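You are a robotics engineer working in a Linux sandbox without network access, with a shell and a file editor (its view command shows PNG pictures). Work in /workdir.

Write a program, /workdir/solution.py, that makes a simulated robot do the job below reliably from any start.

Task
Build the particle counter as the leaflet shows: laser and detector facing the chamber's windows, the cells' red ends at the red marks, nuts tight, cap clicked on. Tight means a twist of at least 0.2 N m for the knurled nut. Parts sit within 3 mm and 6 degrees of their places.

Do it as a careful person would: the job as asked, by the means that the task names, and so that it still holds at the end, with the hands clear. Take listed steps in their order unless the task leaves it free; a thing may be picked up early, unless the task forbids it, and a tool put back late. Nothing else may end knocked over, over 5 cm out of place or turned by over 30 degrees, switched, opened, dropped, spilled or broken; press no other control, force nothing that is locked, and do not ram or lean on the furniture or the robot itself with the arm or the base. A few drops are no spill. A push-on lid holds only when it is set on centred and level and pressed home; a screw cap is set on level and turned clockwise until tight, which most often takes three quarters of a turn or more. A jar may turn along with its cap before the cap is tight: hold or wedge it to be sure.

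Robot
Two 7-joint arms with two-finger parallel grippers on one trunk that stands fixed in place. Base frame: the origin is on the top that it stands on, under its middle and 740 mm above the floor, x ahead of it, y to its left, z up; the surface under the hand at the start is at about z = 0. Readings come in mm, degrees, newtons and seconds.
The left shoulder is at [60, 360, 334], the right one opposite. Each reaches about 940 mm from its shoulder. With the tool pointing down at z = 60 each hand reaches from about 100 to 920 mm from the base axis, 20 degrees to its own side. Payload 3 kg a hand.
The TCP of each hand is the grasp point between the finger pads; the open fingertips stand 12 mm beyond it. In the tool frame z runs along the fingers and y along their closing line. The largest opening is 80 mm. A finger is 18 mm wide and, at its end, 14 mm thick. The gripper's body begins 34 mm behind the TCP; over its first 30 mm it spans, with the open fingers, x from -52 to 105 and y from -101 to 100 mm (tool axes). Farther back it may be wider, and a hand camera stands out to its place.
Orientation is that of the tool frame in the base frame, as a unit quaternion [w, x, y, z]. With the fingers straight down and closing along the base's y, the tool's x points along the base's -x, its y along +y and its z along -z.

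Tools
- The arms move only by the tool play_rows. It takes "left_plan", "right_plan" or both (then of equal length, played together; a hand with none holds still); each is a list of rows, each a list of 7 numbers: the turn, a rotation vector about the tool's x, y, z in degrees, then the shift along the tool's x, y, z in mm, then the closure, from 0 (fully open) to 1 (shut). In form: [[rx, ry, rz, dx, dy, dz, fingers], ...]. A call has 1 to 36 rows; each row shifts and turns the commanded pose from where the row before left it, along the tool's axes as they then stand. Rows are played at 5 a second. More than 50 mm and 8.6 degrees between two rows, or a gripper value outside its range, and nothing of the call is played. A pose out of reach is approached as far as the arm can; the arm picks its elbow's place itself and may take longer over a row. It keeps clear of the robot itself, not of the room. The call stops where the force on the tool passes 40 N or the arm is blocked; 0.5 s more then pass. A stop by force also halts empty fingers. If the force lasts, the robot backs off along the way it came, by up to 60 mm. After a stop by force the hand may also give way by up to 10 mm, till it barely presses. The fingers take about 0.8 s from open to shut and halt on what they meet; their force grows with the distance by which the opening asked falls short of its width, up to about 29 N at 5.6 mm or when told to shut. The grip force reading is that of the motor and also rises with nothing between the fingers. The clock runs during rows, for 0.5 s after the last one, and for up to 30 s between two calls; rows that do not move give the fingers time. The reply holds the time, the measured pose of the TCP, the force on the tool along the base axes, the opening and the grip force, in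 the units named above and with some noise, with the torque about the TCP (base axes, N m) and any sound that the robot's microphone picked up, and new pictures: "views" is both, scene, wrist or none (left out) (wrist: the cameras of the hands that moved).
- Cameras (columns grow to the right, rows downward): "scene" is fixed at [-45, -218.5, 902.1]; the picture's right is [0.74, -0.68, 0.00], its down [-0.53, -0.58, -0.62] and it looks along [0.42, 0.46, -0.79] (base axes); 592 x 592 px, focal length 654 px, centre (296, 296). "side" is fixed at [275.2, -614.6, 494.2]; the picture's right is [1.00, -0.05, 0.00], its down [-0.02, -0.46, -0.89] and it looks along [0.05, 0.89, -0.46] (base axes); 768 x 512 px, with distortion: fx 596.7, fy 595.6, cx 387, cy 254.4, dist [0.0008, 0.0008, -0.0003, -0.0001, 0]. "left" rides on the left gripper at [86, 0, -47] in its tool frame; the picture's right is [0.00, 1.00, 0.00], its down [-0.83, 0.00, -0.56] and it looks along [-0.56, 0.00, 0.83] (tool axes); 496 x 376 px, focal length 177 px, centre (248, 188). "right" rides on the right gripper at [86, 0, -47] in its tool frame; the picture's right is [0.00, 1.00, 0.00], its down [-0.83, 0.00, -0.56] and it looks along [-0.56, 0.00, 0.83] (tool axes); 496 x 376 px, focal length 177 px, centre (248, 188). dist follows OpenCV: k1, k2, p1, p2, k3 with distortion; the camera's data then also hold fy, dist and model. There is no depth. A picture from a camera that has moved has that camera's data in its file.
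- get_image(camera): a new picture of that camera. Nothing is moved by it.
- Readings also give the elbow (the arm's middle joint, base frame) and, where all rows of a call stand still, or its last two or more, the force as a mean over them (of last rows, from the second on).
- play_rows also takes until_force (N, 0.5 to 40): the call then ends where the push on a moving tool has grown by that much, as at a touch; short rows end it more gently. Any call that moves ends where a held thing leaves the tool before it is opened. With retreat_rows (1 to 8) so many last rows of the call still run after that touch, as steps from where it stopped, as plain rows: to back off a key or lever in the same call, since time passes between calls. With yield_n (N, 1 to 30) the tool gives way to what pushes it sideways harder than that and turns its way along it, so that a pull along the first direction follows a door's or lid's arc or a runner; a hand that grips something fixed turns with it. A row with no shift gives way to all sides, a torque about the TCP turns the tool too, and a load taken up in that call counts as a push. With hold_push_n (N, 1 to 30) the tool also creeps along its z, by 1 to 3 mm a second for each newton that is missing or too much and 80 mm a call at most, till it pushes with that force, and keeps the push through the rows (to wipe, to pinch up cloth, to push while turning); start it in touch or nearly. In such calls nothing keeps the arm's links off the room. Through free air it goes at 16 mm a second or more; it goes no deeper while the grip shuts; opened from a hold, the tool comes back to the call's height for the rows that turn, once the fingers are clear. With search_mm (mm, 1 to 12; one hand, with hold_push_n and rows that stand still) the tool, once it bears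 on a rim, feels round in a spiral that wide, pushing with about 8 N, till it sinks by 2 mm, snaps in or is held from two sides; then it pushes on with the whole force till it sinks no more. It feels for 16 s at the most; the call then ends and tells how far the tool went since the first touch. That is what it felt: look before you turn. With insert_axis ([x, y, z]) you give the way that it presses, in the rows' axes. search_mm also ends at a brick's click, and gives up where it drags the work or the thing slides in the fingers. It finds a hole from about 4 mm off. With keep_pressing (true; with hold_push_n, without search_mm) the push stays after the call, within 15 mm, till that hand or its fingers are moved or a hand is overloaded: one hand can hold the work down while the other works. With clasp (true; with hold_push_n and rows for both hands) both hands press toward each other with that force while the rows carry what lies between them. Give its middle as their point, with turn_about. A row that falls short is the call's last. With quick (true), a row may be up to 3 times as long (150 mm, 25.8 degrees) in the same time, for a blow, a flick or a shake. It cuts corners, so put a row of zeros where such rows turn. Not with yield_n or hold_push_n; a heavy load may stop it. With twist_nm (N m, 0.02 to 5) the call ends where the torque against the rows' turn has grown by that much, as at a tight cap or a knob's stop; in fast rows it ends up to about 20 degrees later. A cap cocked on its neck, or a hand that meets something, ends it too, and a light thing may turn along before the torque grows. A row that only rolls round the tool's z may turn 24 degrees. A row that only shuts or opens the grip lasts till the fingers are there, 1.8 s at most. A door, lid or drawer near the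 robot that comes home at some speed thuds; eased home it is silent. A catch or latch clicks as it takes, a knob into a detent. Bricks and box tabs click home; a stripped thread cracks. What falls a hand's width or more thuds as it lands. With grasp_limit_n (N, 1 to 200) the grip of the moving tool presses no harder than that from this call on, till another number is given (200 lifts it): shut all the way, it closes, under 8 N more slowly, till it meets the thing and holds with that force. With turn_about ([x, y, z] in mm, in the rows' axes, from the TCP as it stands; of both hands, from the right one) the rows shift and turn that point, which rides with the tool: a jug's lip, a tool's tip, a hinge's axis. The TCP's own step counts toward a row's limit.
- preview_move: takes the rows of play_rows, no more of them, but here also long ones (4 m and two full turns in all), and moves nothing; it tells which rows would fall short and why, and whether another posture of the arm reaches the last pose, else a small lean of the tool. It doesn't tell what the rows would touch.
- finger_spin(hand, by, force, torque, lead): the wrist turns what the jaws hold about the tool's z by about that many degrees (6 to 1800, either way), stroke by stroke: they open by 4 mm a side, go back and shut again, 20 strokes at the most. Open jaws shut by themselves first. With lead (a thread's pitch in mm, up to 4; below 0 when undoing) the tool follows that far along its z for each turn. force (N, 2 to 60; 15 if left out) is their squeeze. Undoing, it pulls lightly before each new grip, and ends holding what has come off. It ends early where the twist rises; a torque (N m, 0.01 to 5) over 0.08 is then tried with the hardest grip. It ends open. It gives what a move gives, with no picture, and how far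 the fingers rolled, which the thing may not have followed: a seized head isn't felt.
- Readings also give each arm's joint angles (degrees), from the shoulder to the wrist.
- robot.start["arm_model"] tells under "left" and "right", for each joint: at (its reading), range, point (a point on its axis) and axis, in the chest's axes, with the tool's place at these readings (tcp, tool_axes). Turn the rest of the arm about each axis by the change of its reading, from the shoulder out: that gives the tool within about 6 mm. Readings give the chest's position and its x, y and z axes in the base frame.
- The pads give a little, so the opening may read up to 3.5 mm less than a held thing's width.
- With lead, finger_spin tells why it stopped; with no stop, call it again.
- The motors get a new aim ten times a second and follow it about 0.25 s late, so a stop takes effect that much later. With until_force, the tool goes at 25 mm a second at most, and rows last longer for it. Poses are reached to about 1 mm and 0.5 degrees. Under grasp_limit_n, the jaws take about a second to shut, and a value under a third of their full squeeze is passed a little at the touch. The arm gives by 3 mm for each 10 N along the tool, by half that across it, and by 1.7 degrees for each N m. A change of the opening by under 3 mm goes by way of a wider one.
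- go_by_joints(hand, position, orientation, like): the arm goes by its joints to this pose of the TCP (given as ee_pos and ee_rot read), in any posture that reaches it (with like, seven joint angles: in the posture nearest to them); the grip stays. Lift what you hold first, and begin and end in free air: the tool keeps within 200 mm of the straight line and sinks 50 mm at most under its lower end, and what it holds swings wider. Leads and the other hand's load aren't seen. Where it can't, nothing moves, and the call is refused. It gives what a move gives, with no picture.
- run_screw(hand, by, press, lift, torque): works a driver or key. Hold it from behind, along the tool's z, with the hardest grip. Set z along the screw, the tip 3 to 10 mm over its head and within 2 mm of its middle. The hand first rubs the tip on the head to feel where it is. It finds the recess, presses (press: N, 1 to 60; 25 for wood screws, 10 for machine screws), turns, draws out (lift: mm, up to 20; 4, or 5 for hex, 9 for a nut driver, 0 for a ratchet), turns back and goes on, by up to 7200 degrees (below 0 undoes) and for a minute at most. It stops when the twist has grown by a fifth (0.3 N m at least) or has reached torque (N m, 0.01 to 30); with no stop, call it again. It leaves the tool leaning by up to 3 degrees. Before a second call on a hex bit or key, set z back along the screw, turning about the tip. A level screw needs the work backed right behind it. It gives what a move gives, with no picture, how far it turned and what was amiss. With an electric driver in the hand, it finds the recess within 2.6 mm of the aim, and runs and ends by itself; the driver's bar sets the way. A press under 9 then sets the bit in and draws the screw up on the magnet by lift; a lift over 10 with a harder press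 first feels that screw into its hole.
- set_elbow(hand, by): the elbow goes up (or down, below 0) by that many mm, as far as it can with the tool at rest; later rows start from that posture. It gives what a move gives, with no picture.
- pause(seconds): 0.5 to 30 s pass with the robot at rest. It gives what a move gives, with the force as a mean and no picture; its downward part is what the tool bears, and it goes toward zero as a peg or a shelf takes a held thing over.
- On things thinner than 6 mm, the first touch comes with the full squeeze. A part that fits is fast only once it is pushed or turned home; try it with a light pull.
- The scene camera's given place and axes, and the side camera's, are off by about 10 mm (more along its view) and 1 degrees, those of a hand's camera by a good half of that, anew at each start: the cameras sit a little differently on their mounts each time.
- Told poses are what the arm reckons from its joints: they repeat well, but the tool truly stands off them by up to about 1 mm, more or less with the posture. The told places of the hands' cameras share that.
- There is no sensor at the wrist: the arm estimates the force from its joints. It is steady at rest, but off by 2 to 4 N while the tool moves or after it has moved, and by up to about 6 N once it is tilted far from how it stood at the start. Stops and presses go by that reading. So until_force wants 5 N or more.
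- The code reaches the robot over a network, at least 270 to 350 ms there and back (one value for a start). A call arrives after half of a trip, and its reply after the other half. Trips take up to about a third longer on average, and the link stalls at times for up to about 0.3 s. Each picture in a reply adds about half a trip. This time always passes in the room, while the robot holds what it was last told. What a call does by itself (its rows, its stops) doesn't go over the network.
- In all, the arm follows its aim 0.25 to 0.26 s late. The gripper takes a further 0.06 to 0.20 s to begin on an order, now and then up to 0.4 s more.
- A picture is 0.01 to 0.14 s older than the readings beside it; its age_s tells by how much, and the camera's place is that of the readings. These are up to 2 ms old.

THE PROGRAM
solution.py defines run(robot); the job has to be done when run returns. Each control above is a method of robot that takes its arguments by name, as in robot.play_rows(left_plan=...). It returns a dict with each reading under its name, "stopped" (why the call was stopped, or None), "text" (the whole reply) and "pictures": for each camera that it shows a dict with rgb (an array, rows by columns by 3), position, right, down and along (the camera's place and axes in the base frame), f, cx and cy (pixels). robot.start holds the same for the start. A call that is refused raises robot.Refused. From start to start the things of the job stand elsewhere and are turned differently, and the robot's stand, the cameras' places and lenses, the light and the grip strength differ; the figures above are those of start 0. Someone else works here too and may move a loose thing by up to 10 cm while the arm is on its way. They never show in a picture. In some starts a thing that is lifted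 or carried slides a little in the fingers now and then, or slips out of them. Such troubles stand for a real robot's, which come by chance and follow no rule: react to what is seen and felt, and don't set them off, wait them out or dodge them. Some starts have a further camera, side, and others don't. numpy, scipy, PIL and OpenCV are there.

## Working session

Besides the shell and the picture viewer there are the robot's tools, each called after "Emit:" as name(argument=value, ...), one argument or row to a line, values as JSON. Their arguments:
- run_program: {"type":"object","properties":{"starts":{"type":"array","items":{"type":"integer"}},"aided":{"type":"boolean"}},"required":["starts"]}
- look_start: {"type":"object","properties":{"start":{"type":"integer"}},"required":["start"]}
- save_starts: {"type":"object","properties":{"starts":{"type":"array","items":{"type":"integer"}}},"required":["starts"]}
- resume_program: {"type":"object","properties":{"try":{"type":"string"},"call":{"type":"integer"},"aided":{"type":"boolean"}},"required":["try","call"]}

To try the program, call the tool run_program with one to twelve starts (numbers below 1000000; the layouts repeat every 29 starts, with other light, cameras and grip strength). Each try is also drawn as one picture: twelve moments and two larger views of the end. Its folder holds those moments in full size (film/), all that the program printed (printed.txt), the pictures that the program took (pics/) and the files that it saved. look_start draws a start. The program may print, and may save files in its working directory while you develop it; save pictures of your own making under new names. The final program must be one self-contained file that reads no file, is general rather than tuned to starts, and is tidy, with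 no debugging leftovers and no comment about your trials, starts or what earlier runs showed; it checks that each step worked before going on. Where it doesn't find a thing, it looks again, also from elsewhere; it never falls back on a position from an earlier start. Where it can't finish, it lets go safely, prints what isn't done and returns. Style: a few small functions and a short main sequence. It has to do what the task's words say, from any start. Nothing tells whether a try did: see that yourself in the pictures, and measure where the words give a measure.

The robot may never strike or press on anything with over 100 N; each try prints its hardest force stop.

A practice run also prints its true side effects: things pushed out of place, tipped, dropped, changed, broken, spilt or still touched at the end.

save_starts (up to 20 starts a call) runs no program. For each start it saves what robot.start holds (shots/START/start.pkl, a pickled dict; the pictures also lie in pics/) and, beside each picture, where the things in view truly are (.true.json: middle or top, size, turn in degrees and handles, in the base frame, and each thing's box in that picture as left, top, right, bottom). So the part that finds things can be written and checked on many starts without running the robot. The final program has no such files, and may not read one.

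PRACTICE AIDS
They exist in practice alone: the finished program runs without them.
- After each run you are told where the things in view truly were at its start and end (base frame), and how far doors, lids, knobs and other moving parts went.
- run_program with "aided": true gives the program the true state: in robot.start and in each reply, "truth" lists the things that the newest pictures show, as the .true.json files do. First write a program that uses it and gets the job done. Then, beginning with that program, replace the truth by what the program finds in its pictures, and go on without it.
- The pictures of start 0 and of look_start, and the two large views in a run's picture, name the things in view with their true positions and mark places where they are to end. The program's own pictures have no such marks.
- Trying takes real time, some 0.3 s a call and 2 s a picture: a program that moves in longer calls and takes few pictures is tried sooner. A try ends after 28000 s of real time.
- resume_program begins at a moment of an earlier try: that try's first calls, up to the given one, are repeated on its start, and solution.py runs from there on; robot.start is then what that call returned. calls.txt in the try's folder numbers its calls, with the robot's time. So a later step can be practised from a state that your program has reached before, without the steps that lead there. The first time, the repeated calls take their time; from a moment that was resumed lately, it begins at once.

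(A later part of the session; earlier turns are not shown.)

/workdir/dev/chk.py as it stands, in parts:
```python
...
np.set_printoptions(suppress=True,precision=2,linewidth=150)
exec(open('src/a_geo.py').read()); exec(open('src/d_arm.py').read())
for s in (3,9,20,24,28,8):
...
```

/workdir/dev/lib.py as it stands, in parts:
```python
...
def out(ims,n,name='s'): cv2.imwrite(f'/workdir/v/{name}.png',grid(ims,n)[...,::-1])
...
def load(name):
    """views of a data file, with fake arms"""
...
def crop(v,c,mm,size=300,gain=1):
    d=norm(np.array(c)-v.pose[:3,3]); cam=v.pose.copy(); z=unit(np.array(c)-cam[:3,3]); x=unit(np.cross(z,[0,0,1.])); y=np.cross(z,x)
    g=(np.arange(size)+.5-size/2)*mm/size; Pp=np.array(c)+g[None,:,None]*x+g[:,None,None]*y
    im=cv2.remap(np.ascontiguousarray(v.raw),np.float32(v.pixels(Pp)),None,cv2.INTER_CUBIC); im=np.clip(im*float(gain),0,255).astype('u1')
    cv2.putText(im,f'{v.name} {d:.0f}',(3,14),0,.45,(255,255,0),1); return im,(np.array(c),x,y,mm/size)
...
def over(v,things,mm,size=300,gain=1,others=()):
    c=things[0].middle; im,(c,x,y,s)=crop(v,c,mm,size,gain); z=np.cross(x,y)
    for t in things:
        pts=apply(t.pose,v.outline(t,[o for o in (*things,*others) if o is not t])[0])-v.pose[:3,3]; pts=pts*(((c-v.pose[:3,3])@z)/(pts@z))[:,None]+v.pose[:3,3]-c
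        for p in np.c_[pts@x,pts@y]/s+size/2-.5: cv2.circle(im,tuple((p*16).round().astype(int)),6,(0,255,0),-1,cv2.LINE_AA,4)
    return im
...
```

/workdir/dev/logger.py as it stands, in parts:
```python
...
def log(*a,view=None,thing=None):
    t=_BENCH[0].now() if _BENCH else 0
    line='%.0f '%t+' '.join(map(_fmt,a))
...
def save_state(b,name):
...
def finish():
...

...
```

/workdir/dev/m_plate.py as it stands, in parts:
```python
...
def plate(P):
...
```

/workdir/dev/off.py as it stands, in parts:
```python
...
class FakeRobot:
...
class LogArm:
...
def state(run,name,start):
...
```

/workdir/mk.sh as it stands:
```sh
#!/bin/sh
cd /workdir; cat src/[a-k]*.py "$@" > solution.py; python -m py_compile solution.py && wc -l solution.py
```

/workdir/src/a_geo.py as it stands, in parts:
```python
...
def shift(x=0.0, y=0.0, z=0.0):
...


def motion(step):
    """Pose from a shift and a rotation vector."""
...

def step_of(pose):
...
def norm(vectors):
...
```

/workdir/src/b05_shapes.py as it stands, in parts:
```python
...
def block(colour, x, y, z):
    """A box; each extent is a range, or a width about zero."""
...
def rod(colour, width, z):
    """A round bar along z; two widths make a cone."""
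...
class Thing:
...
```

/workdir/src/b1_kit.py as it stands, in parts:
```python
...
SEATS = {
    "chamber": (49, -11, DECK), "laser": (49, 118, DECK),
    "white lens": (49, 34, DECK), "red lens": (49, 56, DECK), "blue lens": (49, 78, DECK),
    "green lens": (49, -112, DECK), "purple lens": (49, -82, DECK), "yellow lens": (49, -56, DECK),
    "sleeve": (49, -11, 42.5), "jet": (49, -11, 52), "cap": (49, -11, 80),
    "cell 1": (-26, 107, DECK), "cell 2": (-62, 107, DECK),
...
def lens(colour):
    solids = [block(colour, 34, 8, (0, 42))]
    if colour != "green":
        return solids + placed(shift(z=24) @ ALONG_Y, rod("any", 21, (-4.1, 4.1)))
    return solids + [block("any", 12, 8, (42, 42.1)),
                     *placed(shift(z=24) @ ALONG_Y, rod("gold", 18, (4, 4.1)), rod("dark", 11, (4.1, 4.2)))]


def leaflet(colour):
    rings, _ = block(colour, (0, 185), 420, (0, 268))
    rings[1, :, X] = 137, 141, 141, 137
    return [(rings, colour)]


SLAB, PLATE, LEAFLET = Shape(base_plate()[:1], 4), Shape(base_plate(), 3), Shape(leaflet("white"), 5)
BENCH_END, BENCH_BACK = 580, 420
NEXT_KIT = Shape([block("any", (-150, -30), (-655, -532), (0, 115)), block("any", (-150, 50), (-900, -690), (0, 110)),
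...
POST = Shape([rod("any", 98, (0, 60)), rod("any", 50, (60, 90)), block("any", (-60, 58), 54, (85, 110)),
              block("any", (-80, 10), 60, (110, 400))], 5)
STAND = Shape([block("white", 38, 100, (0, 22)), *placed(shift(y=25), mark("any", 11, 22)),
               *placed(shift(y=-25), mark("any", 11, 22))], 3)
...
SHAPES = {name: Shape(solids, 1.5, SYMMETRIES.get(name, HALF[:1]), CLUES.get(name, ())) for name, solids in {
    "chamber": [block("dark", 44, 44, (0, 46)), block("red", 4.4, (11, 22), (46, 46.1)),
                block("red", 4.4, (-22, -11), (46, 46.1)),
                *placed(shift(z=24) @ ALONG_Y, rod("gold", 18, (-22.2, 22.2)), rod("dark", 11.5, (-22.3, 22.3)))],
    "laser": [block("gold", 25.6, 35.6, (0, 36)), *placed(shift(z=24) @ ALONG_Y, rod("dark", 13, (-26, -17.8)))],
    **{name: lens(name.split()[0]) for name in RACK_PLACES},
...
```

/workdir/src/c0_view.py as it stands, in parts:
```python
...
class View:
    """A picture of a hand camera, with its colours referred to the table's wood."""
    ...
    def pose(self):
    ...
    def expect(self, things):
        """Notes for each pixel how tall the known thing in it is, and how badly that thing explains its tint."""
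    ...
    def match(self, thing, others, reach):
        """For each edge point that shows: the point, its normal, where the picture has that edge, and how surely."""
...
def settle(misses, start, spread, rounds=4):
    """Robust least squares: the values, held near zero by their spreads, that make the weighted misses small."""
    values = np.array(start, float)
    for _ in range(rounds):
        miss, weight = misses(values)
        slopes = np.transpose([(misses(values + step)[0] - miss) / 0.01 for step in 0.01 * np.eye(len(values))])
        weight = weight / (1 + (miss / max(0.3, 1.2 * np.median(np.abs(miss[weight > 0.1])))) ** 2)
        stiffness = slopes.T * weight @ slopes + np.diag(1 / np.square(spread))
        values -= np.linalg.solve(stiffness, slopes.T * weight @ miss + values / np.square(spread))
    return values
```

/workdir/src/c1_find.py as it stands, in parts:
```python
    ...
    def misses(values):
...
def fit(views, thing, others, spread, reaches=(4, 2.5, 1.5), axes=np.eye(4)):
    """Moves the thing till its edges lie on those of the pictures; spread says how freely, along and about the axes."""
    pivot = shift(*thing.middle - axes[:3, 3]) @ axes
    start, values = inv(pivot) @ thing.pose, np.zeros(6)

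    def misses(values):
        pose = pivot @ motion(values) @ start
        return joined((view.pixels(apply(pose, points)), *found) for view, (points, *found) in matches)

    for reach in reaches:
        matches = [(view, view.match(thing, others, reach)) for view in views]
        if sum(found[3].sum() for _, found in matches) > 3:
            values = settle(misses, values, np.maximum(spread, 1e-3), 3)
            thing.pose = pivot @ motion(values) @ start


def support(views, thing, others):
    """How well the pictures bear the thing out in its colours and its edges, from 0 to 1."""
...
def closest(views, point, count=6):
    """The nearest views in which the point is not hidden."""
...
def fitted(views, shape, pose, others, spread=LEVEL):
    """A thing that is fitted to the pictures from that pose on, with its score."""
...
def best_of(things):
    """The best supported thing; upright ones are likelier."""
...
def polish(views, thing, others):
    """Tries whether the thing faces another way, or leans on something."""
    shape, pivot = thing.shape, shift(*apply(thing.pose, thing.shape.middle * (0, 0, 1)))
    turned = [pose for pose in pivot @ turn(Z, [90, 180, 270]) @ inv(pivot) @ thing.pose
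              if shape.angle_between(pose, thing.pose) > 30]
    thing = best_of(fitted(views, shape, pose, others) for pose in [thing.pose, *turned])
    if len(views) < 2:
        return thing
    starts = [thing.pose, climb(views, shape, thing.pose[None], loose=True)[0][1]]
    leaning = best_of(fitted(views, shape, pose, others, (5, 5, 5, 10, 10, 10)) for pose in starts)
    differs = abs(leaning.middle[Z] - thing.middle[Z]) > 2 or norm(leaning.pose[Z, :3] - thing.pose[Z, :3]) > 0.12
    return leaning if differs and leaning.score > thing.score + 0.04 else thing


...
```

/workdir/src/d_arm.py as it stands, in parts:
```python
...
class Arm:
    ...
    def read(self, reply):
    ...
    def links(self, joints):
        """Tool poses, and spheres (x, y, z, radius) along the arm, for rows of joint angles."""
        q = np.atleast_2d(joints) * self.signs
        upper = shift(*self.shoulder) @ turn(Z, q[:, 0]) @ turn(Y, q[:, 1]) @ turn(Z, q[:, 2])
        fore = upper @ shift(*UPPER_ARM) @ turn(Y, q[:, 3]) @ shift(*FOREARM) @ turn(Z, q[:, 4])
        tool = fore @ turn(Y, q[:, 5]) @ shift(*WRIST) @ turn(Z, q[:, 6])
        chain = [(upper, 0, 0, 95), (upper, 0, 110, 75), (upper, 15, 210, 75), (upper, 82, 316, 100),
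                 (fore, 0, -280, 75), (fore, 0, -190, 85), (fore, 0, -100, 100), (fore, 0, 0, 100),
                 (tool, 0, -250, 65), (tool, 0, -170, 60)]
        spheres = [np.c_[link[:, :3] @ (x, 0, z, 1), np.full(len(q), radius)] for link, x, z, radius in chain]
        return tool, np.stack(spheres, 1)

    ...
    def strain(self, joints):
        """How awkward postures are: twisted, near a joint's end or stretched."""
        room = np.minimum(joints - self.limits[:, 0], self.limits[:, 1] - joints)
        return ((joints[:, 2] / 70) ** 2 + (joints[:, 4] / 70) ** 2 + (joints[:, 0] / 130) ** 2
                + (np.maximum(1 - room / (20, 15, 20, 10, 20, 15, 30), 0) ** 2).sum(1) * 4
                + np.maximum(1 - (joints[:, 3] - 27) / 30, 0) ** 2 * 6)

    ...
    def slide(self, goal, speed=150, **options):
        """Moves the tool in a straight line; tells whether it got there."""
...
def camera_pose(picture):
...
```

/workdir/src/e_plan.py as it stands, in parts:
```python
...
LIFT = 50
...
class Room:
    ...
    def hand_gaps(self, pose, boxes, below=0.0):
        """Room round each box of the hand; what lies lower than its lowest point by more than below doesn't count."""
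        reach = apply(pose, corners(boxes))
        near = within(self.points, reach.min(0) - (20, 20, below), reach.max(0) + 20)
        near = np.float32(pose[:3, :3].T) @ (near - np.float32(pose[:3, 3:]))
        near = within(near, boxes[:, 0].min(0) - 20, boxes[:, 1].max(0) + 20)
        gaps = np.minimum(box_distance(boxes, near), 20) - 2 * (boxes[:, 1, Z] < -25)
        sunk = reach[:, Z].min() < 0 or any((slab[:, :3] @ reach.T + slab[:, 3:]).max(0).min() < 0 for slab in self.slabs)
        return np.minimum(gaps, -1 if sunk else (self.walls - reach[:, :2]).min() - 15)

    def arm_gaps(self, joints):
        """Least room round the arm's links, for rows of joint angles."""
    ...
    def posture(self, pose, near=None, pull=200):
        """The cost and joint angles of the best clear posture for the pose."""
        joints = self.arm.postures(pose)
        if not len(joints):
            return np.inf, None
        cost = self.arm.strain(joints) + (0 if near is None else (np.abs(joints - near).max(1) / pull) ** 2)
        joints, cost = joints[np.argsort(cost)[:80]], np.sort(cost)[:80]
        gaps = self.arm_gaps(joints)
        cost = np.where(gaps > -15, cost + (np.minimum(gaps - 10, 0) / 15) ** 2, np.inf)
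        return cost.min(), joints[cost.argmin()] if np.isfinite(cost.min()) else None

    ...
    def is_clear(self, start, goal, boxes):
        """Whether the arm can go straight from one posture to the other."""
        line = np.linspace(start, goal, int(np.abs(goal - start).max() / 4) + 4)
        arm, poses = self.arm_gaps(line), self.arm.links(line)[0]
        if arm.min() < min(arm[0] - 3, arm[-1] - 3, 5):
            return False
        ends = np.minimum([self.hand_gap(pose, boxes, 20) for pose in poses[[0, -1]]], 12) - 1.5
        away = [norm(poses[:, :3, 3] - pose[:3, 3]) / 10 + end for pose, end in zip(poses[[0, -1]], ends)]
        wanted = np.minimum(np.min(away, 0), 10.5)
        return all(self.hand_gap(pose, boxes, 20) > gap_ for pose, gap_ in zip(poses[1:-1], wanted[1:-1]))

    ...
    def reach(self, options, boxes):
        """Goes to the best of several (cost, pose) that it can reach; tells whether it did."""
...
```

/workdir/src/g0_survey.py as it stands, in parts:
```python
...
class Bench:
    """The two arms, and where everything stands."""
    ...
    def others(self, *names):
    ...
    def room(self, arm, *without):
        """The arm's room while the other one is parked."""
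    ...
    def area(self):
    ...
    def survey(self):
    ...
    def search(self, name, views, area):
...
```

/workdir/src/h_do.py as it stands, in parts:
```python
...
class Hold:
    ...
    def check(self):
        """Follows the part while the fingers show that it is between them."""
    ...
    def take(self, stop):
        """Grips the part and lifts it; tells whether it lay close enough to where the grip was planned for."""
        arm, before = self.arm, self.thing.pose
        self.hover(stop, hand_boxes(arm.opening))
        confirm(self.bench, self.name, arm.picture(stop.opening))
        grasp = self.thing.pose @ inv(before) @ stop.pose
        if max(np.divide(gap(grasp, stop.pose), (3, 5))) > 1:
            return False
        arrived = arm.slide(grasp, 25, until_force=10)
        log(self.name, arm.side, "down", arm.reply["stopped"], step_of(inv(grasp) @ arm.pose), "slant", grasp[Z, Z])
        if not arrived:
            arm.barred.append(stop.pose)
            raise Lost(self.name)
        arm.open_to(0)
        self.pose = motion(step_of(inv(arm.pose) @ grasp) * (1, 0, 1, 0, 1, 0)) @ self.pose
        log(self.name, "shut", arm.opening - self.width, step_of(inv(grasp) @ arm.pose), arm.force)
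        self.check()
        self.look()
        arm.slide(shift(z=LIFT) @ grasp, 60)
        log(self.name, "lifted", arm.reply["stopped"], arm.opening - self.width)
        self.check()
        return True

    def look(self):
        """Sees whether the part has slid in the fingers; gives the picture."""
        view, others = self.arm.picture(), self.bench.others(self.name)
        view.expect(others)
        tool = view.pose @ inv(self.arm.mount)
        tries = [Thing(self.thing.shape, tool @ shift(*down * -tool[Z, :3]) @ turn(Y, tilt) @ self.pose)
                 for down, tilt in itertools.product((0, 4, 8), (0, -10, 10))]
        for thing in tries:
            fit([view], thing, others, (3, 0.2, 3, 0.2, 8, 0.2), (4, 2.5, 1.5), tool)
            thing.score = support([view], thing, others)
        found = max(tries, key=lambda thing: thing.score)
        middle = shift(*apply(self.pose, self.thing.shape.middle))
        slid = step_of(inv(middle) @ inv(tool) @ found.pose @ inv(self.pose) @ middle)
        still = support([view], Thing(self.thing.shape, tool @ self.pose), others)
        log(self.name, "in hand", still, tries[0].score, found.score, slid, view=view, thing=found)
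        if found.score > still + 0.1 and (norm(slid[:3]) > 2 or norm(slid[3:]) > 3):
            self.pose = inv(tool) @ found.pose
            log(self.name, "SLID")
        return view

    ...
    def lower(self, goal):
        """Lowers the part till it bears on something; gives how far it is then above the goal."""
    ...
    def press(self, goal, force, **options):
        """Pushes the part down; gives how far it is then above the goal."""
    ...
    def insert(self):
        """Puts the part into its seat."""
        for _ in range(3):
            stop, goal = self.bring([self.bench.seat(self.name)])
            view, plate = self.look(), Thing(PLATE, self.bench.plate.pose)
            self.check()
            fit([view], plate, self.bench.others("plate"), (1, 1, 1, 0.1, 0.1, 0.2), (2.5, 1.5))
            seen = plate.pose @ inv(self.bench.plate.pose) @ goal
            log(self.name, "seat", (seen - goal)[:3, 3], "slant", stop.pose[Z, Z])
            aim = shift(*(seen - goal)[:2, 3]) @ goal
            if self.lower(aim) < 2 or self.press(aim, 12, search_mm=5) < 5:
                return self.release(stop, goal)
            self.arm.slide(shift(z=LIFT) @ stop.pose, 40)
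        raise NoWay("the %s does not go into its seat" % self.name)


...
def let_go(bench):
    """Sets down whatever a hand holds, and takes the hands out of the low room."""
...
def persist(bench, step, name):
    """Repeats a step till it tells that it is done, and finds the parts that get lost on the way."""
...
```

View /workdir/v/s.png

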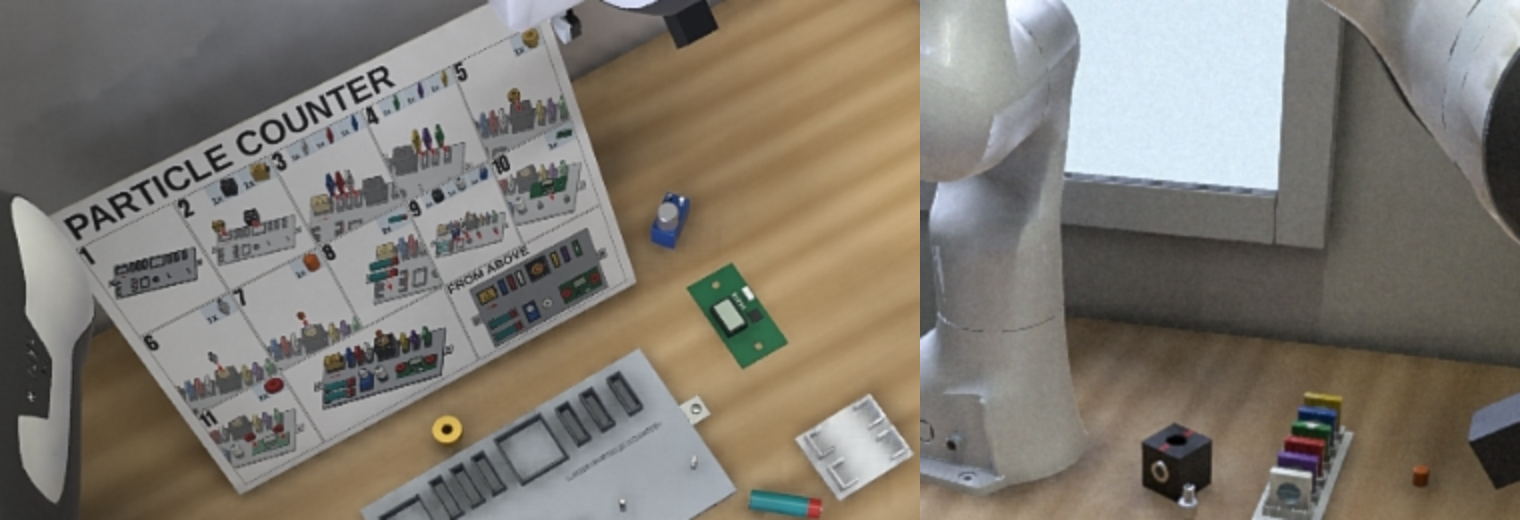

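```bash
cd /workdir; python - <<'E'
s=open('src/d_arm.py').read()
old=s[s.index('        chain = [(upper, 0, 0, 95)'):s.index('        return tool, np.stack(spheres, 1)')]
new='''        chain = [(upper, 0, 0, 0, 120), (upper, 0, 0, 120, 75), (upper, 0, 0, 220, 72), (upper, 82, 55, 316, 68),
                 (upper, 82, -55, 316, 68), (fore, 0, 0, -300, 72), (fore, 0, 10, -220, 72), (fore, 0, 60, -150, 60),
                 (fore, 0, 70, -75, 58), (fore, 0, 75, 0, 68), (fore, 0, 0, 0, 70), (tool, 0, 0, -235, 68), (tool, 0, 0, -165, 68)]
        spheres = [np.c_[link[:, :3] @ (*point, 1), np.full(len(q), radius)] for link, *point, radius in chain]
'''
s=s.replace(old,new)
s=s.replace('''                + np.maximum(1 - (joints[:, 3] - 27) / 30, 0) ** 2 * 6)''','''                + np.maximum(1 - (joints[:, 3] - 27) / 30, 0) ** 2 * 6 + np.maximum(-joints[:, 1] / 20 - 2, 0) ** 2)''')
open('src/d_arm.py','w').write(s)
s=open('src/b1_kit.py').read()
s=s.replace('''def leaflet(colour):
    rings, _ = block(colour, (0, 185), 420, (0, 268))
    rings[1, :, X] = 137, 141, 141, 137
    return [(rings, colour)]
''','''def leaning(solid, top):
    """The block, with its top face moved to that range of x."""
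    solid[0][1, :, X] = *top, *top[::-1]
    return solid


def leaflet(colour):
    return [leaning(block(colour, (0, 185), 420, (0, 268)), (137, 141))]
''')
s=s.replace('block("any", (-80, 10), 60, (110, 400))], 5)','leaning(block("any", (-35, 25), 60, (110, 900)), (-200, -135))], 5)')
s=s.replace('BENCH_END, BENCH_BACK = 580, 420','BENCH_END, BENCH_BACK = 560, 400')
s=s.replace('rod("gold", 18, (4, 4.1)), rod("dark", 11, (4.1, 4.2))','rod("gold", 15.7, (4, 4.1)), rod("dark", 9.8, (4.1, 4.2))')
open('src/b1_kit.py','w').write(s)
s=open('src/e_plan.py').read()
s=s.replace("(self.walls - reach[:, :2]).min() - 15)","(self.walls - reach[:, :2]).min() - 3)")
s=s.replace("cost = np.where(gaps > -15, cost + (np.minimum(gaps - 10, 0) / 15) ** 2, np.inf)","cost = np.where(gaps > 0, cost + (np.minimum(gaps - 25, 0) / 15) ** 2, np.inf)")
s=s.replace("if arm.min() < min(arm[0] - 3, arm[-1] - 3, 5):","if arm.min() < min(arm[0] - 3, arm[-1] - 3, 15):")
open('src/e_plan.py','w').write(s)
E
rm -f v/s.png; cat > dev/t16.py <<'E'
exec(open('/workdir/dev/off.py').read())
ims=[]
for n,cam in ((9,'scene'),(0,'side'),(3,'scene'),(17,'scene')):
    st=pickle.load(open(f'/workdir/shots/{n}/start.pkl','rb')); b=Bench(FakeRobot(st)); p=st['pictures'][cam]; P=camera_pose(p); im=np.ascontiguousarray(p['rgb'])
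    def px(q): s=(q-P[:3,3])@P[:3,:3]; return s[...,:2]/s[...,2:]*p['f']+(p['cx'],p['cy']),s[...,2]
    for a in b.arms:
        for s in a.links(a.joints)[1][0]:
            c,d=px(s[:3])
            if d>150: cv2.circle(im,tuple(np.int32(c).tolist()),int(p['f']*s[3]/d),(0,255,0),1)
    c,d=px(POST.edge_points)
    for q in c[d>100]: cv2.circle(im,tuple(np.int32(q).tolist()),0,(255,0,0),1)
    ims.append(cv2.resize(im,(im.shape[1]*400//im.shape[0],400)))
cv2.imwrite('/workdir/v/s.png',np.hstack(ims)[...,::-1])
b=state('013_start9','survey',9); r=b.room(b.arms[0])
print(r.arm_gaps(np.array([(17,-64.1,-44.6,170.7,-39.4,75.1,-138.7),(-54,-62,72,169,67,66,-43),(55,-64,-73,169,-68,68,43),(-45,-65,58,168,54,69,-53),(44,-65,-58,167,-55,70,35)])), b.plate.pose[:3,3])
E
timeout 100 python dev/t16.py
```

```text
[ -11.47  -28.33 -114.44  -11.06  -88.18] [370.26  50.69   0.  ]
```

View /workdir/v/s.png

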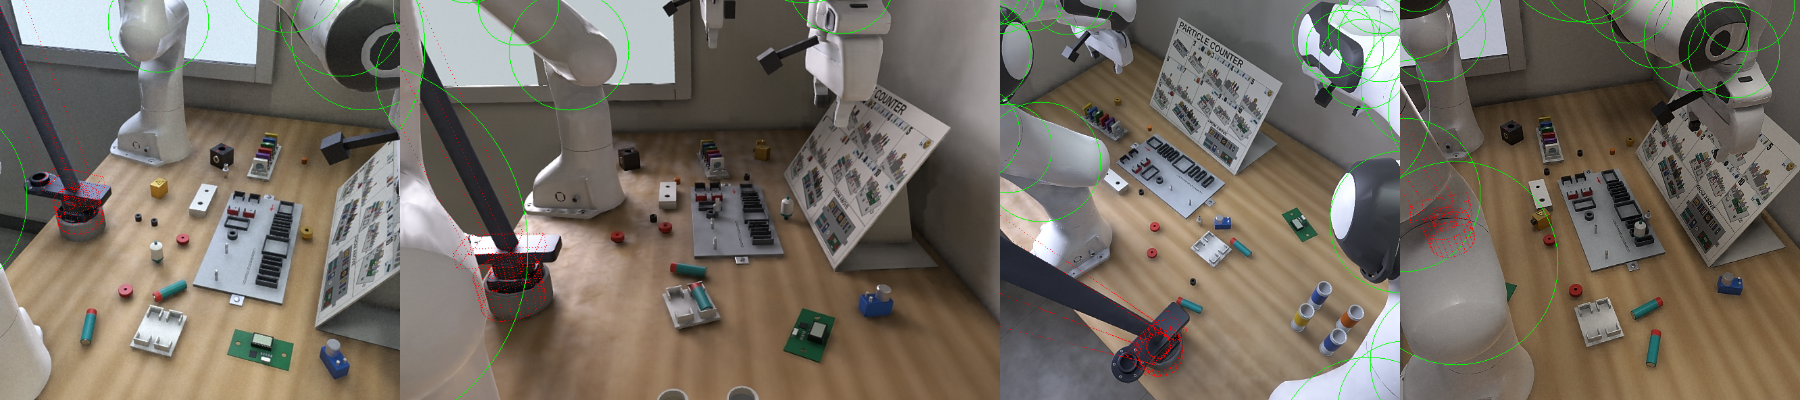

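```bash
cd /workdir; python - <<'E'
s=open('src/b1_kit.py').read(); s=s.replace('(-200, -135))], 5)','(-200, -110))], 5)'); open('src/b1_kit.py','w').write(s)
s=open('src/d_arm.py').read()
s=s.replace(" * 6 + np.maximum(-joints[:, 1] / 20 - 2, 0) ** 2)"," * 6\n                + np.maximum(-joints[:, 1] / 20 - 2, 0) ** 2 + np.maximum(joints[:, 3] / 5 - 32, 0) ** 2)")
open('src/d_arm.py','w').write(s)
E
cat >> dev/off.py <<'E'
def pic_views(run,start,last):
    """survey views of an old run, from its pics folder"""
    S=pickle.load(open(f'/workdir/runs/{run}/survey.pkl','rb')); o=[]
    for f in sorted(glob.glob(f'/workdir/runs/{run}/pics/*.json')):
        k,side=f.split('/')[-1][:-5].split('_')
        if side not in('left','right') or not 0<int(k)<=last: continue
        d=S['arms'][side=='right']; a=LogArm(); a.told_offset=d['told_offset']; a.correction=d['correction']; a.mount=d['told_mount']@d['correction']; a.opening=80
        p=json.load(open(f)); p['rgb']=cv2.imread(f[:-4]+'png')[...,::-1].copy(); v=View(a,p); v.raw=p['rgb']; v.name=k+side[0]; o.append(v)
    return o
E
sed -i '1a import json' dev/off.py; awk '$2<=138' runs/016_start0/calls.txt | tail -1; rm -f v/s.png; cat > dev/t15.py <<'E'
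exec(open('/workdir/dev/off.py').read())
last=int([l for l in open('/workdir/runs/016_start0/calls.txt') if l[0].isdigit() and float(l.split()[1])<=137.5][-1].split()[0])
V=pic_views('016_start0',0,last); print(len(V)); b=state('016_start0','survey',0)
oth=b.others('stand','jet')
for v in V: v.expect(oth)
J=Thing(SHAPES['jet'],shift(341,254,8))
R=search(V,STAND,oth,b.area(),False)
for t in R: print(t.score,t.middle,step_of(t.pose)[3:])
ims=[over(v,[R[0]],130,250,1.2,oth) for v in closest(V,R[0].middle)]
W=closest(V,J.middle); print('jet',support(W,J,oth),J.support, fitted(W,J.shape,J.pose,oth).score)
ims+=[crop(v,J.middle,70,250,1.2) for v in W]
out(ims,6)
E
timeout 200 python dev/t15.py
```

```text
64 136.6 s play_rows
14
0.6227156158455938 [232.31 349.75  11.05] [   0.      0.   -179.77]
0.44252338906289923 [231.76 343.89  11.05] [  -0.      0.   -179.78]
-0.017058056481849243 [320.99 256.34  19.05] [ -0.     0.   158.68]
-0.1914925398835117 [ 451.6  -104.78   11.05] [   0.     -0.   -142.64]
jet 0.21715617203908708 (np.float64(0.1544420055914747), np.float64(0.2440336719452067)) 0.25129177261312674Traceback (most recent call last):
  File "/workdir/dev/t15.py", line 12, in <module>
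    out(ims,6)
    ~~~^^^^^^^
  File "<string>", line 12, in out
  File "<string>", line 8, in grid
  File "<string>", line 8, in <genexpr>
AttributeError: 'tuple' object has no attribute 'shape'
```

View /workdir/v/s.png

```text
The path /workdir/v/s.png does not exist. Please provide a valid path.
```

```bash
cd /workdir; sed -i 's/crop(v,J.middle,70,250,1.2)/over(v,[],70,250,1.2) if 0 else crop(v,J.middle,70,250,1.2)[0]/' dev/t15.py; sed -n 64,79p dev/lib.py; timeout 200 python dev/t15.py
```

```text
def crop(v,c,mm,size=300,gain=1):
    d=norm(np.array(c)-v.pose[:3,3]); cam=v.pose.copy(); z=unit(np.array(c)-cam[:3,3]); x=unit(np.cross(z,[0,0,1.])); y=np.cross(z,x)
    g=(np.arange(size)+.5-size/2)*mm/size; Pp=np.array(c)+g[None,:,None]*x+g[:,None,None]*y
    im=cv2.remap(np.ascontiguousarray(v.raw),np.float32(v.pixels(Pp)),None,cv2.INTER_CUBIC); im=np.clip(im*float(gain),0,255).astype('u1')
    cv2.putText(im,f'{v.name} {d:.0f}',(3,14),0,.45,(255,255,0),1); return im,(np.array(c),x,y,mm/size)
def nearest(V,c,n,pad=15):
    W=[v for v in V if v.inside(v.pixels(np.array(c,float)),pad) and v.cast([],v.pixels(np.array([c],float)))[1][0]<0]
    return sorted(W,key=lambda v:norm(np.array(c)-v.pose[:3,3]))[:n]
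def over(v,things,mm,size=300,gain=1,others=()):
    c=things[0].middle; im,(c,x,y,s)=crop(v,c,mm,size,gain); z=np.cross(x,y)
    for t in things:
        pts=apply(t.pose,v.outline(t,[o for o in (*things,*others) if o is not t])[0])-v.pose[:3,3]; pts=pts*(((c-v.pose[:3,3])@z)/(pts@z))[:,None]+v.pose[:3,3]-c
        for p in np.c_[pts@x,pts@y]/s+size/2-.5: cv2.circle(im,tuple((p*16).round().astype(int)),6,(0,255,0),-1,cv2.LINE_AA,4)
    return im
TN={'chamber':'scattering chamber','laser':'laser module','sleeve':'sheath sleeve','jet':'sample jet','capsule':'exhaust capsule','pump':'air pump','cell':'battery cell','spacer':'spacer sleeve',
 'white lens':'shaping lens','red lens':'aperture plate','blue lens':'focusing lens','green lens':'detector plate','purple lens':'collecting lens','yellow lens':'beam stop'}
14
0.6227156158455938 [232.31 349.75  11.05] [   0.      0.   -179.77]
0.44252338906289923 [231.76 343.89  11.05] [  -0.      0.   -179.78]
-0.017058056481849243 [320.99 256.34  19.05] [ -0.     0.   158.68]
-0.1914925398835117 [ 451.6  -104.78   11.05] [   0.     -0.   -142.64]
jet 0.21715617203908708 (np.float64(0.1544420055914747), np.float64(0.2440336719452067)) 0.25129177261312674
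```

View /workdir/v/s.png

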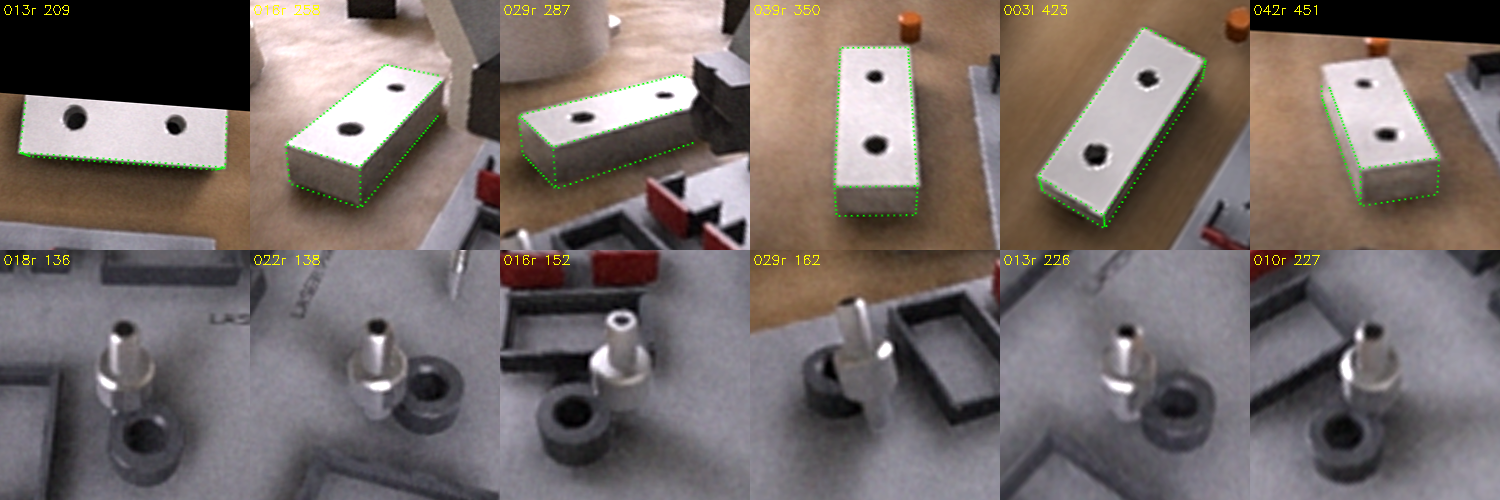

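```bash
cd /workdir; python - <<'E'
s=open('src/c1_find.py').read()
s=s.replace('''    thing = best_of(fitted(views, shape, pose, others) for pose in [thing.pose, *turned])
    if len(views) < 2:
''','''    tries = [fitted(views, shape, pose, others) for pose in [thing.pose, *turned]]
    thing = max(tries, key=lambda thing: thing.score + 0.02 * (thing is tries[0]))
    if len(views) < 2 or shape not in SHAPES.values():
''')
open('src/c1_find.py','w').write(s)
s=open('src/h_do.py').read()
s=s.replace('''        self.check()
        self.look()
        arm.slide(shift(z=LIFT) @ grasp, 60)''','''        self.check()
        arm.slide(shift(z=LIFT) @ grasp, 60)''')
s=s.replace('''found = max(tries, key=lambda thing: thing.score)''','''found = max(tries, key=lambda thing: thing.score + 0.05 * (thing is tries[0]))''')
s=s.replace('''(norm(slid[:3]) > 2 or norm(slid[3:]) > 3)''','''(norm(slid[:3]) > 2.5 or norm(slid[3:]) > 5)''')
s=s.replace('''            if self.lower(aim) < 2 or self.press(aim, 12, search_mm=5) < 5:
''','''            if self.lower(aim) < 2 or self.press(aim, 12, search_mm=5) < 6:
                if self.name == "cap":
                    self.press(aim, 25)
''')
open('src/h_do.py','w').write(s)
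s=open('src/c0_view.py').read()
s=s.replace('''        miss, weight = misses(values)
''','''        miss, weight = misses(values)
        if weight.sum() < 3:
            break
''')
open('src/c0_view.py','w').write(s)
s=open('src/c1_find.py').read()
s=s.replace('''        if sum(found[3].sum() for _, found in matches) > 3:
            values = settle(misses, values, np.maximum(spread, 1e-3), 3)
            thing.pose = pivot @ motion(values) @ start
''','''        values = settle(misses, values, np.maximum(spread, 1e-3), 3)
        thing.pose = pivot @ motion(values) @ start
''').replace("    for reach in reaches:\n        matches = [(view, view.match(thing","    for reach in reaches if views else ():\n        matches = [(view, view.match(thing")
open('src/c1_find.py','w').write(s)
s=open('src/c0_view.py').read()
s=s.replace("if weight.sum() < 3:","if weight[weight > 0.1].sum() < 3:")
open('src/c0_view.py','w').write(s)
E
cat > dev/main1.py <<'E'
def run(robot):
    b=Bench(robot); bad=0
    try:
        b.survey(); save_state(b,'survey.pkl'); log('surveyed')
        for name in SEATS: persist(b,clear_away,name)
        for name in list(SEATS)[:18]:
            try:
                persist(b,install,name); robot.pause(seconds=0.5)
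                save_state(b,name.replace(' ','')+'.pkl')
            except Trouble as e:
                log(name,'TROUBLE',e); print(name,e); let_go(b); bad+=1
                if bad>1: break
    except Exception: traceback.print_exc(-2)
    finally: finish()
E
./mk.sh dev/logger.py dev/main1.py
```

```text
1592 solution.py
```

Emit:
run_program(
  starts=[9,13,2,5],
)

```text
start 9: the program ran to its end; ended at 959 s after 383 calls; force stops 0; side effects: none; picture: runs/018_start9/film.png
truly, at the start (base frame, mm): focusing lens middle [338.0, 403.0, 31.0], turned -91.0 degrees; aperture plate middle [336.0, 349.0, 31.0], turned -91.0 degrees; shaping lens middle [335.0, 295.0, 31.0], turned -91.0 degrees; beam stop middle [338.0, 430.0, 31.0], turned -91.0 degrees; collecting lens middle [336.0, 322.0, 31.0], turned -91.0 degrees; detector plate middle [337.0, 376.0, 31.0], turned -91.0 degrees; laser module middle [121.0, 163.0, 18.0], turned 77.0 degrees; scattering chamber middle [228.0, 331.0, 23.0], turned -116.0 degrees; sheath sleeve middle [474.0, 95.0, 12.0], turned -27.0 degrees; sample jet middle [255.0, 269.0, 20.0], turned -166.0 degrees; exhaust capsule middle [199.0, -57.0, 28.0], turned -146.0 degrees; air pump middle [551.0, -196.0, 22.0], turned 37.0 degrees; battery cell middle [146.0, -242.0, 9.0], turned 109.0 degrees; battery cell middle [252.0, -129.0, 9.0], turned -131.0 degrees; spacer sleeve middle [150.0, 50.0, 7.0], turned -29.0 degrees; spacer sleeve middle [109.0, 55.0, 7.0], turned -40.0 degrees
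truly, at the end (base frame, mm): focusing lens middle [420.0, 128.0, 29.0], turned -90.0 degrees; aperture plate middle [420.0, 106.0, 29.0], turned -89.0 degrees; shaping lens middle [420.0, 84.0, 29.0], turned -90.0 degrees; beam stop middle [420.0, -6.0, 29.0], turned -89.0 degrees; collecting lens middle [420.0, -32.0, 29.0], turned -89.0 degrees; detector plate middle [420.0, -62.0, 29.0], turned -90.0 degrees; laser module middle [420.0, 164.0, 26.0], turned -91.0 degrees; scattering chamber middle [420.0, 39.0, 31.0], turned -90.0 degrees; sheath sleeve middle [420.0, 40.0, 54.0], turned -27.0 degrees; sample jet middle [420.0, 40.0, 71.0], turned 149.0 degrees; exhaust capsule middle [199.0, -57.0, 28.0], turned -146.0 degrees; air pump middle [551.0, -196.0, 22.0], turned 37.0 degrees; battery cell middle [146.0, -242.0, 9.0], turned 109.0 degrees; battery cell middle [252.0, -129.0, 9.0], turned -131.0 degrees; spacer sleeve middle [150.0, 50.0, 7.0], turned -29.0 degrees; spacer sleeve middle [109.0, 55.0, 7.0], turned -40.0 degrees
sleeve the sleeve was not found
jet the jet was not found
real 706 s, cpu 120 s

start 13: the program ran to its end; ended at 1087 s after 379 calls; force stops 0; side effects: none; picture: runs/018_start13/film.png
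truly, at the start (base frame, mm): focusing lens middle [333.0, 319.0, 31.0], turned -87.0 degrees; aperture plate middle [336.0, 265.0, 31.0], turned -87.0 degrees; shaping lens middle [338.0, 211.0, 31.0], turned -87.0 degrees; beam stop middle [332.0, 346.0, 31.0], turned -87.0 degrees; collecting lens middle [337.0, 238.0, 31.0], turned -87.0 degrees; detector plate middle [334.0, 292.0, 31.0], turned -87.0 degrees; laser module middle [120.0, -32.0, 18.0], turned -61.0 degrees; scattering chamber middle [449.0, 452.0, 23.0], turned 86.0 degrees; sheath sleeve middle [136.0, 36.0, 12.0], turned 156.0 degrees; sample jet middle [490.0, -22.0, 8.0], turned 91.0 degrees; exhaust capsule middle [246.0, -22.0, 28.0], turned -38.0 degrees; air pump middle [531.0, -168.0, 22.0], turned 105.0 degrees; battery cell middle [329.0, -213.0, 9.0], turned 49.0 degrees; battery cell middle [226.0, -285.0, 16.0], turned 109.0 degrees; spacer sleeve middle [258.0, 178.0, 7.0], turned -94.0 degrees; spacer sleeve middle [143.0, 125.0, 7.0], turned 56.0 degrees
truly, at the end (base frame, mm): focusing lens middle [420.0, 78.0, 29.0], turned -90.0 degrees; aperture plate middle [420.0, 56.0, 29.0], turned -90.0 degrees; shaping lens middle [420.0, 34.0, 29.0], turned -90.0 degrees; beam stop middle [420.0, -56.0, 29.0], turned -90.0 degrees; collecting lens middle [420.0, -82.0, 29.0], turned -90.0 degrees; detector plate middle [420.0, -112.0, 29.0], turned -90.0 degrees; laser module middle [420.0, 114.0, 26.0], turned -90.0 degrees; scattering chamber middle [420.0, -10.0, 31.0], turned -90.0 degrees; sheath sleeve middle [421.0, -10.0, 54.0], turned 80.0 degrees; sample jet middle [490.0, -22.0, 8.0], turned 91.0 degrees; exhaust capsule middle [246.0, -22.0, 28.0], turned -38.0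 degrees; air pump middle [550.0, -225.0, 22.0], turned 121.0 degrees; battery cell middle [329.0, -213.0, 9.0], turned 49.0 degrees; battery cell middle [226.0, -285.0, 16.0], turned 109.0 degrees; spacer sleeve middle [258.0, 178.0, 7.0], turned -94.0 degrees; spacer sleeve middle [143.0, 125.0, 7.0], turned 56.0 degrees
jet the jet does not get to its place
cap the cap was not found
real 1097 s, cpu 477 s

start 2: the program ran to its end; ended at 353 s after 125 calls; force stops 0; side effects: none; picture: runs/018_start2/film.png
truly, at the start (base frame, mm): focusing lens middle [398.0, 377.0, 31.0], turned -97.0 degrees; aperture plate middle [391.0, 324.0, 31.0], turned -97.0 degrees; shaping lens middle [384.0, 270.0, 31.0], turned -97.0 degrees; beam stop middle [401.0, 404.0, 31.0], turned -97.0 degrees; collecting lens middle [387.0, 297.0, 31.0], turned -97.0 degrees; detector plate middle [394.0, 351.0, 31.0], turned -97.0 degrees; laser module middle [221.0, 240.0, 18.0], turned -33.0 degrees; scattering chamber middle [221.0, 366.0, 23.0], turned -19.0 degrees; sheath sleeve middle [477.0, 259.0, 12.0], turned -52.0 degrees; sample jet middle [276.0, 372.0, 20.0], turned 120.0 degrees; exhaust capsule middle [355.0, 14.0, 36.0], turned -179.0 degrees; air pump middle [413.0, -177.0, 22.0], turned -67.0 degrees; battery cell middle [275.0, -328.0, 9.0], turned 144.0 degrees; battery cell middle [372.0, -239.0, 9.0], turned 32.0 degrees; spacer sleeve middle [490.0, -31.0, 7.0], turned -139.0 degrees; spacer sleeve middle [276.0, -129.0, 7.0], turned -57.0 degrees
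truly, at the end (base frame, mm): focusing lens middle [398.0, 377.0, 31.0], turned -97.0 degrees; aperture plate middle [391.0, 324.0, 31.0], turned -97.0 degrees; shaping lens middle [384.0, 270.0, 31.0], turned -97.0 degrees; beam stop middle [401.0, 404.0, 31.0], turned -97.0 degrees; collecting lens middle [387.0, 297.0, 31.0], turned -97.0 degrees; detector plate middle [394.0, 351.0, 31.0], turned -97.0 degrees; laser module middle [221.0, 240.0, 18.0], turned -33.0 degrees; scattering chamber middle [221.0, 366.0, 23.0], turned -19.0 degrees; sheath sleeve middle [477.0, 259.0, 12.0], turned -52.0 degrees; sample jet middle [276.0, 372.0, 20.0], turned 120.0 degrees; exhaust capsule middle [355.0, 14.0, 36.0], turned -179.0 degrees; air pump middle [413.0, -177.0, 22.0], turned -67.0 degrees; battery cell middle [275.0, -328.0, 9.0], turned 144.0 degrees; battery cell middle [372.0, -239.0, 9.0], turned 32.0 degrees; spacer sleeve middle [490.0, -31.0, 7.0], turned -139.0 degrees; spacer sleeve middle [276.0, -129.0, 7.0], turned -57.0 degrees
Traceback (most recent call last):
  File "solution.py", line 1583, in run
    for name in SEATS: persist(b,clear_away,name)
                       ~~~~~~~^^^^^^^^^^^^^^^^^^^
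  File "solution.py", line 1496, in persist
    raise Trouble("the %s does not get to its place" % name)
<run_path>.Trouble: the capsule does not get to its place
real 351 s, cpu 104 s

start 5: the program ran to its end; ended at 629 s after 242 calls; force stops 0; side effects: none; picture: runs/018_start5/film.png
truly, at the start (base frame, mm): focusing lens middle [280.0, 305.0, 31.0], turned -99.0 degrees; aperture plate middle [272.0, 252.0, 31.0], turned -99.0 degrees; shaping lens middle [264.0, 198.0, 31.0], turned -99.0 degrees; beam stop middle [284.0, 332.0, 31.0], turned -99.0 degrees; collecting lens middle [268.0, 225.0, 31.0], turned -99.0 degrees; detector plate middle [276.0, 278.0, 31.0], turned -99.0 degrees; laser module middle [201.0, 376.0, 18.0], turned 93.0 degrees; scattering chamber middle [436.0, 321.0, 23.0], turned -98.0 degrees; sheath sleeve middle [445.0, 101.0, 12.0], turned -107.0 degrees; sample jet middle [462.0, 259.0, 20.0], turned 110.0 degrees; exhaust capsule middle [442.0, -36.0, 28.0], turned -47.0 degrees; air pump middle [391.0, -272.0, 22.0], turned -171.0 degrees; battery cell middle [109.0, -205.0, 9.0], turned -166.0 degrees; battery cell middle [228.0, -300.0, 16.0], turned 86.0 degrees; spacer sleeve middle [138.0, -64.0, 7.0], turned 167.0 degrees; spacer sleeve middle [92.0, 139.0, 7.0], turned -135.0 degrees
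truly, at the end (base frame, mm): focusing lens middle [288.0, 454.0, 4.0], turned -121.0 degrees; aperture plate middle [370.0, 56.0, 29.0], turned -89.0 degrees; shaping lens middle [370.0, 34.0, 29.0], turned -90.0 degrees; beam stop middle [410.0, 353.0, 21.0], turned -89.0 degrees; collecting lens middle [268.0, 225.0, 31.0], turned -99.0 degrees; detector plate middle [276.0, 278.0, 31.0], turned -99.0 degrees; laser module middle [201.0, 376.0, 18.0], turned 93.0 degrees; scattering chamber middle [370.0, -11.0, 31.0], turned -90.0 degrees; sheath sleeve middle [445.0, 101.0, 12.0], turned -107.0 degrees; sample jet middle [462.0, 259.0, 20.0], turned 110.0 degrees; exhaust capsule middle [442.0, -36.0, 28.0], turned -47.0 degrees; air pump middle [391.0, -272.0, 22.0], turned -171.0 degrees; battery cell middle [109.0, -205.0, 9.0], turned -166.0 degrees; battery cell middle [228.0, -300.0, 16.0], turned 86.0 degrees; spacer sleeve middle [138.0, -64.0, 7.0], turned 167.0 degrees; spacer sleeve middle [92.0, 139.0, 7.0], turned -135.0 degrees
laser the laser does not get to its place
blue lens the blue lens cannot be set down as it is held
real 575 s, cpu 182 s
```

```bash
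cd /workdir; cat > dev/L <<'E'
#!/bin/sh
# L run from to [grep -v pattern]
awk -v a=$2 -v b=$3 '/^[0-9]/{t=$1} t>=a && t<=b' /workdir/runs/$1/log.txt | uniq | grep -v "lifted None\|commanded pose is now\| seat \[\|${4:-zzzz}" | sed 's/-0\.0\b/0/g; s/\b0\.0\b/0/g' | cut -c1-150
E
chmod +x dev/L; echo 9; grep -n "surveyed" runs/018_start9/log.txt | awk '{printf "%s %s %s|", $2,$3,$(NF-4)}'; echo; dev/L 018_start9 0 2000 "lens\|surveyed" | head -70; echo 2;  dev/L 018_start2 0 2000 surveyed | head -20
```

```text
9
board surveyed 0.55|chamber surveyed 0.51|pump surveyed 0.58|nut 1 0.57|nut 2 0.52|rack surveyed 0.59|laser surveyed 0.57|sleeve surveyed 0.48|stand surveyed 0.67|tray surveyed 0.48|cell 1 0.68|cell 2 0.67|capsule surveyed 0.58|spacer 1 0.51|spacer 2 0.59|cap surveyed 0.70|jet surveyed 0.38|
119 found 26
169 jet located 0.40 [253.9 269.6 20.0] [0 0 1.0]
169 chamber plan right 0.01 3.29 1.43
184 chamber seen 0.36 [1.2 0.2 0 0 0 0.4]
188 chamber right down None [-0.6 -0.3 0.6 -0.1 0.2 0] slant -0.87
190 chamber shut -0.10 [-0.5 -0.1 0.4 -0.1 0.2 0] [-0.9 0.3 -0.9]
196 chamber in hand 0.19 0.33 0.33 [-0.5 0.1 -0.4 0 0.3 0]
202 chamber lowered F [-0.1 0.2 -0.5] [-0.9 0.2 -1.2] 
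206 chamber seen 0.45 [0.2 0.1 0 0 0 -0.2]
206 laser plan right 0.02 1.06 0.68
216 laser seen 0.66 [0.9 0.4 0 0 0 0.7]
220 laser right down None [0.4 -0.3 0 -0.1 -0.1 0.2] slant -0.97
222 laser shut 0.10 [0.3 -0.3 -0.3 0 -0.1 -0.2] [-1.3 -0.1 -0.6]
231 laser in hand 0.48 0.49 0.49 [0.1 0.1 -0.2 0 0.3 0]
237 laser lowered F [0.8 0.2 -0.4] [-1.3 -1.0 0.3] 
241 laser seen 0.65 [0.1 -0.1 0 0 0 -0.3]
      > the right tool went since the first touch: [0.6, 1.7, -5.5]
      > the right tool went since the first touch: [-1.2, 2.1, -12.8]
474 sleeve plan right 0.54 0.38 0.19
485 sleeve seen 0.40 [0.5 -0.3 0 0 0 0.1]
489 sleeve right down None [-0.8 0.4 -0.3 0.2 0.2 0.2] slant -1.00
491 sleeve shut -0.80 [-0.8 0.4 -0.3 0.2 0.2 0.2] [-1.4 0.3 1.0]
496 sleeve in hand 0.36 0.42 0.42 [-1.2 0 0.5 0 0.1 0]
501 sleeve lowered F [0.5 0.6 -0.4] [-1.2 0.3 0.4] 
506 sleeve seen 0.25 [-0.2 0.8 0 0 0 0.3]
506 sleeve LOST sleeve
519 sleeve located -0.05 [424.5 0.4 21.0] [0 1.0 0]
555 sleeve located -0.06 [425.0 -6.1 13.0] [0 1.0 0]
578 sleeve located -0.23 [421.8 167.0 13.0] [0 1.0 0]
652 sleeve located -0.06 [425.4 -3.4 21.0] [0 1.0 0]
672 sleeve located -0.06 [421.6 -5.4 11.4] [0 0 1.0]
689 sleeve located -0.06 [191.0 -66.2 11.5] [0 0 1.0]
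707 sleeve located -0.13 [276.4 -91.6 13.0] [0 1.0 0]
707 sleeve TROUBLE the sleeve was not found
707 jet plan right 0.77 0.77 0.44
715 jet seen 0.33 [0.4 0.2 0 0 0 0]
718 jet right down None [-0.3 0.2 0.2 0.2 -0.2 0.1] slant -0.97
720 jet shut -0.80 [-0.2 0.3 0 0.2 -0.2 0.1] [-0.5 0.6 -1.2]
726 jet in hand 0.27 0.37 0.37 [-0.9 0 -0.6 0 2.6 0]
731 jet lowered F [0.6 1.6 -1.4] [-1.0 0.6 0] 
735 jet seen 0.16 [-1.2 -0.3 0 0 0 -0.1]
735 jet LOST jet
753 jet located 0.11 [445.1 72.6 7.8] [0 1.0 0]
792 jet located -0.05 [434.0 106.8 20.0] [0 0 1.0]
807 jet located -0.06 [402.8 128.7 20.0] [0 0 1.0]
901 jet located -0.16 [46.8 -8.9 20.0] [0 0 -1.0]
919 jet located 0.22 [436.9 114.7 15.8] [0 1.0 0]
941 jet located -0.06 [432.6 -60.2 20.0] [0 0 1.0]
958 jet located -0.19 [535.5 -132.7 7.8] [0 1.0 0]
958 jet TROUBLE the jet was not found
2
114 found 26
162 capsule located 0.33 [354.5 14.2 35.5] [0 0 1.0]
162 capsule plan left 0.29 0.12 0.24
169 capsule seen 0.27 [-0.4 0.1 0 0 0 0]
169 capsule LOST capsule
187 capsule located 0.32 [354.5 14.2 35.5] [0 0 1.0]
187 capsule plan left 0.29 0.12 0.24
193 capsule seen 0.28 [-0.1 -0.2 0 0 0 -0.3]
193 capsule LOST capsule
211 capsule located 0.31 [354.6 14.0 35.5] [0 0 1.0]
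211 capsule plan left 0.29 0.12 0.24
217 capsule seen 0.27 [-0.3 0.2 0 0 0 0.1]
217 capsule LOST capsule
234 capsule located 0.32 [354.5 14.1 35.5] [0 0 1.0]
234 capsule plan left 0.29 0.12 0.24
240 capsule seen 0.26 [-0.1 0 0 0 0 0.3]
240 capsule LOST capsule
258 capsule located 0.32 [354.6 14.1 35.5] [0 0 1.0]
258 capsule plan left 0.29 0.12 0.24
264 capsule seen 0.26 [-0.3 -0.4 0 0 0 -0.2]awk: cmd. line:1: (FILENAME=- FNR=18) fatal: attempt to access field -2
```

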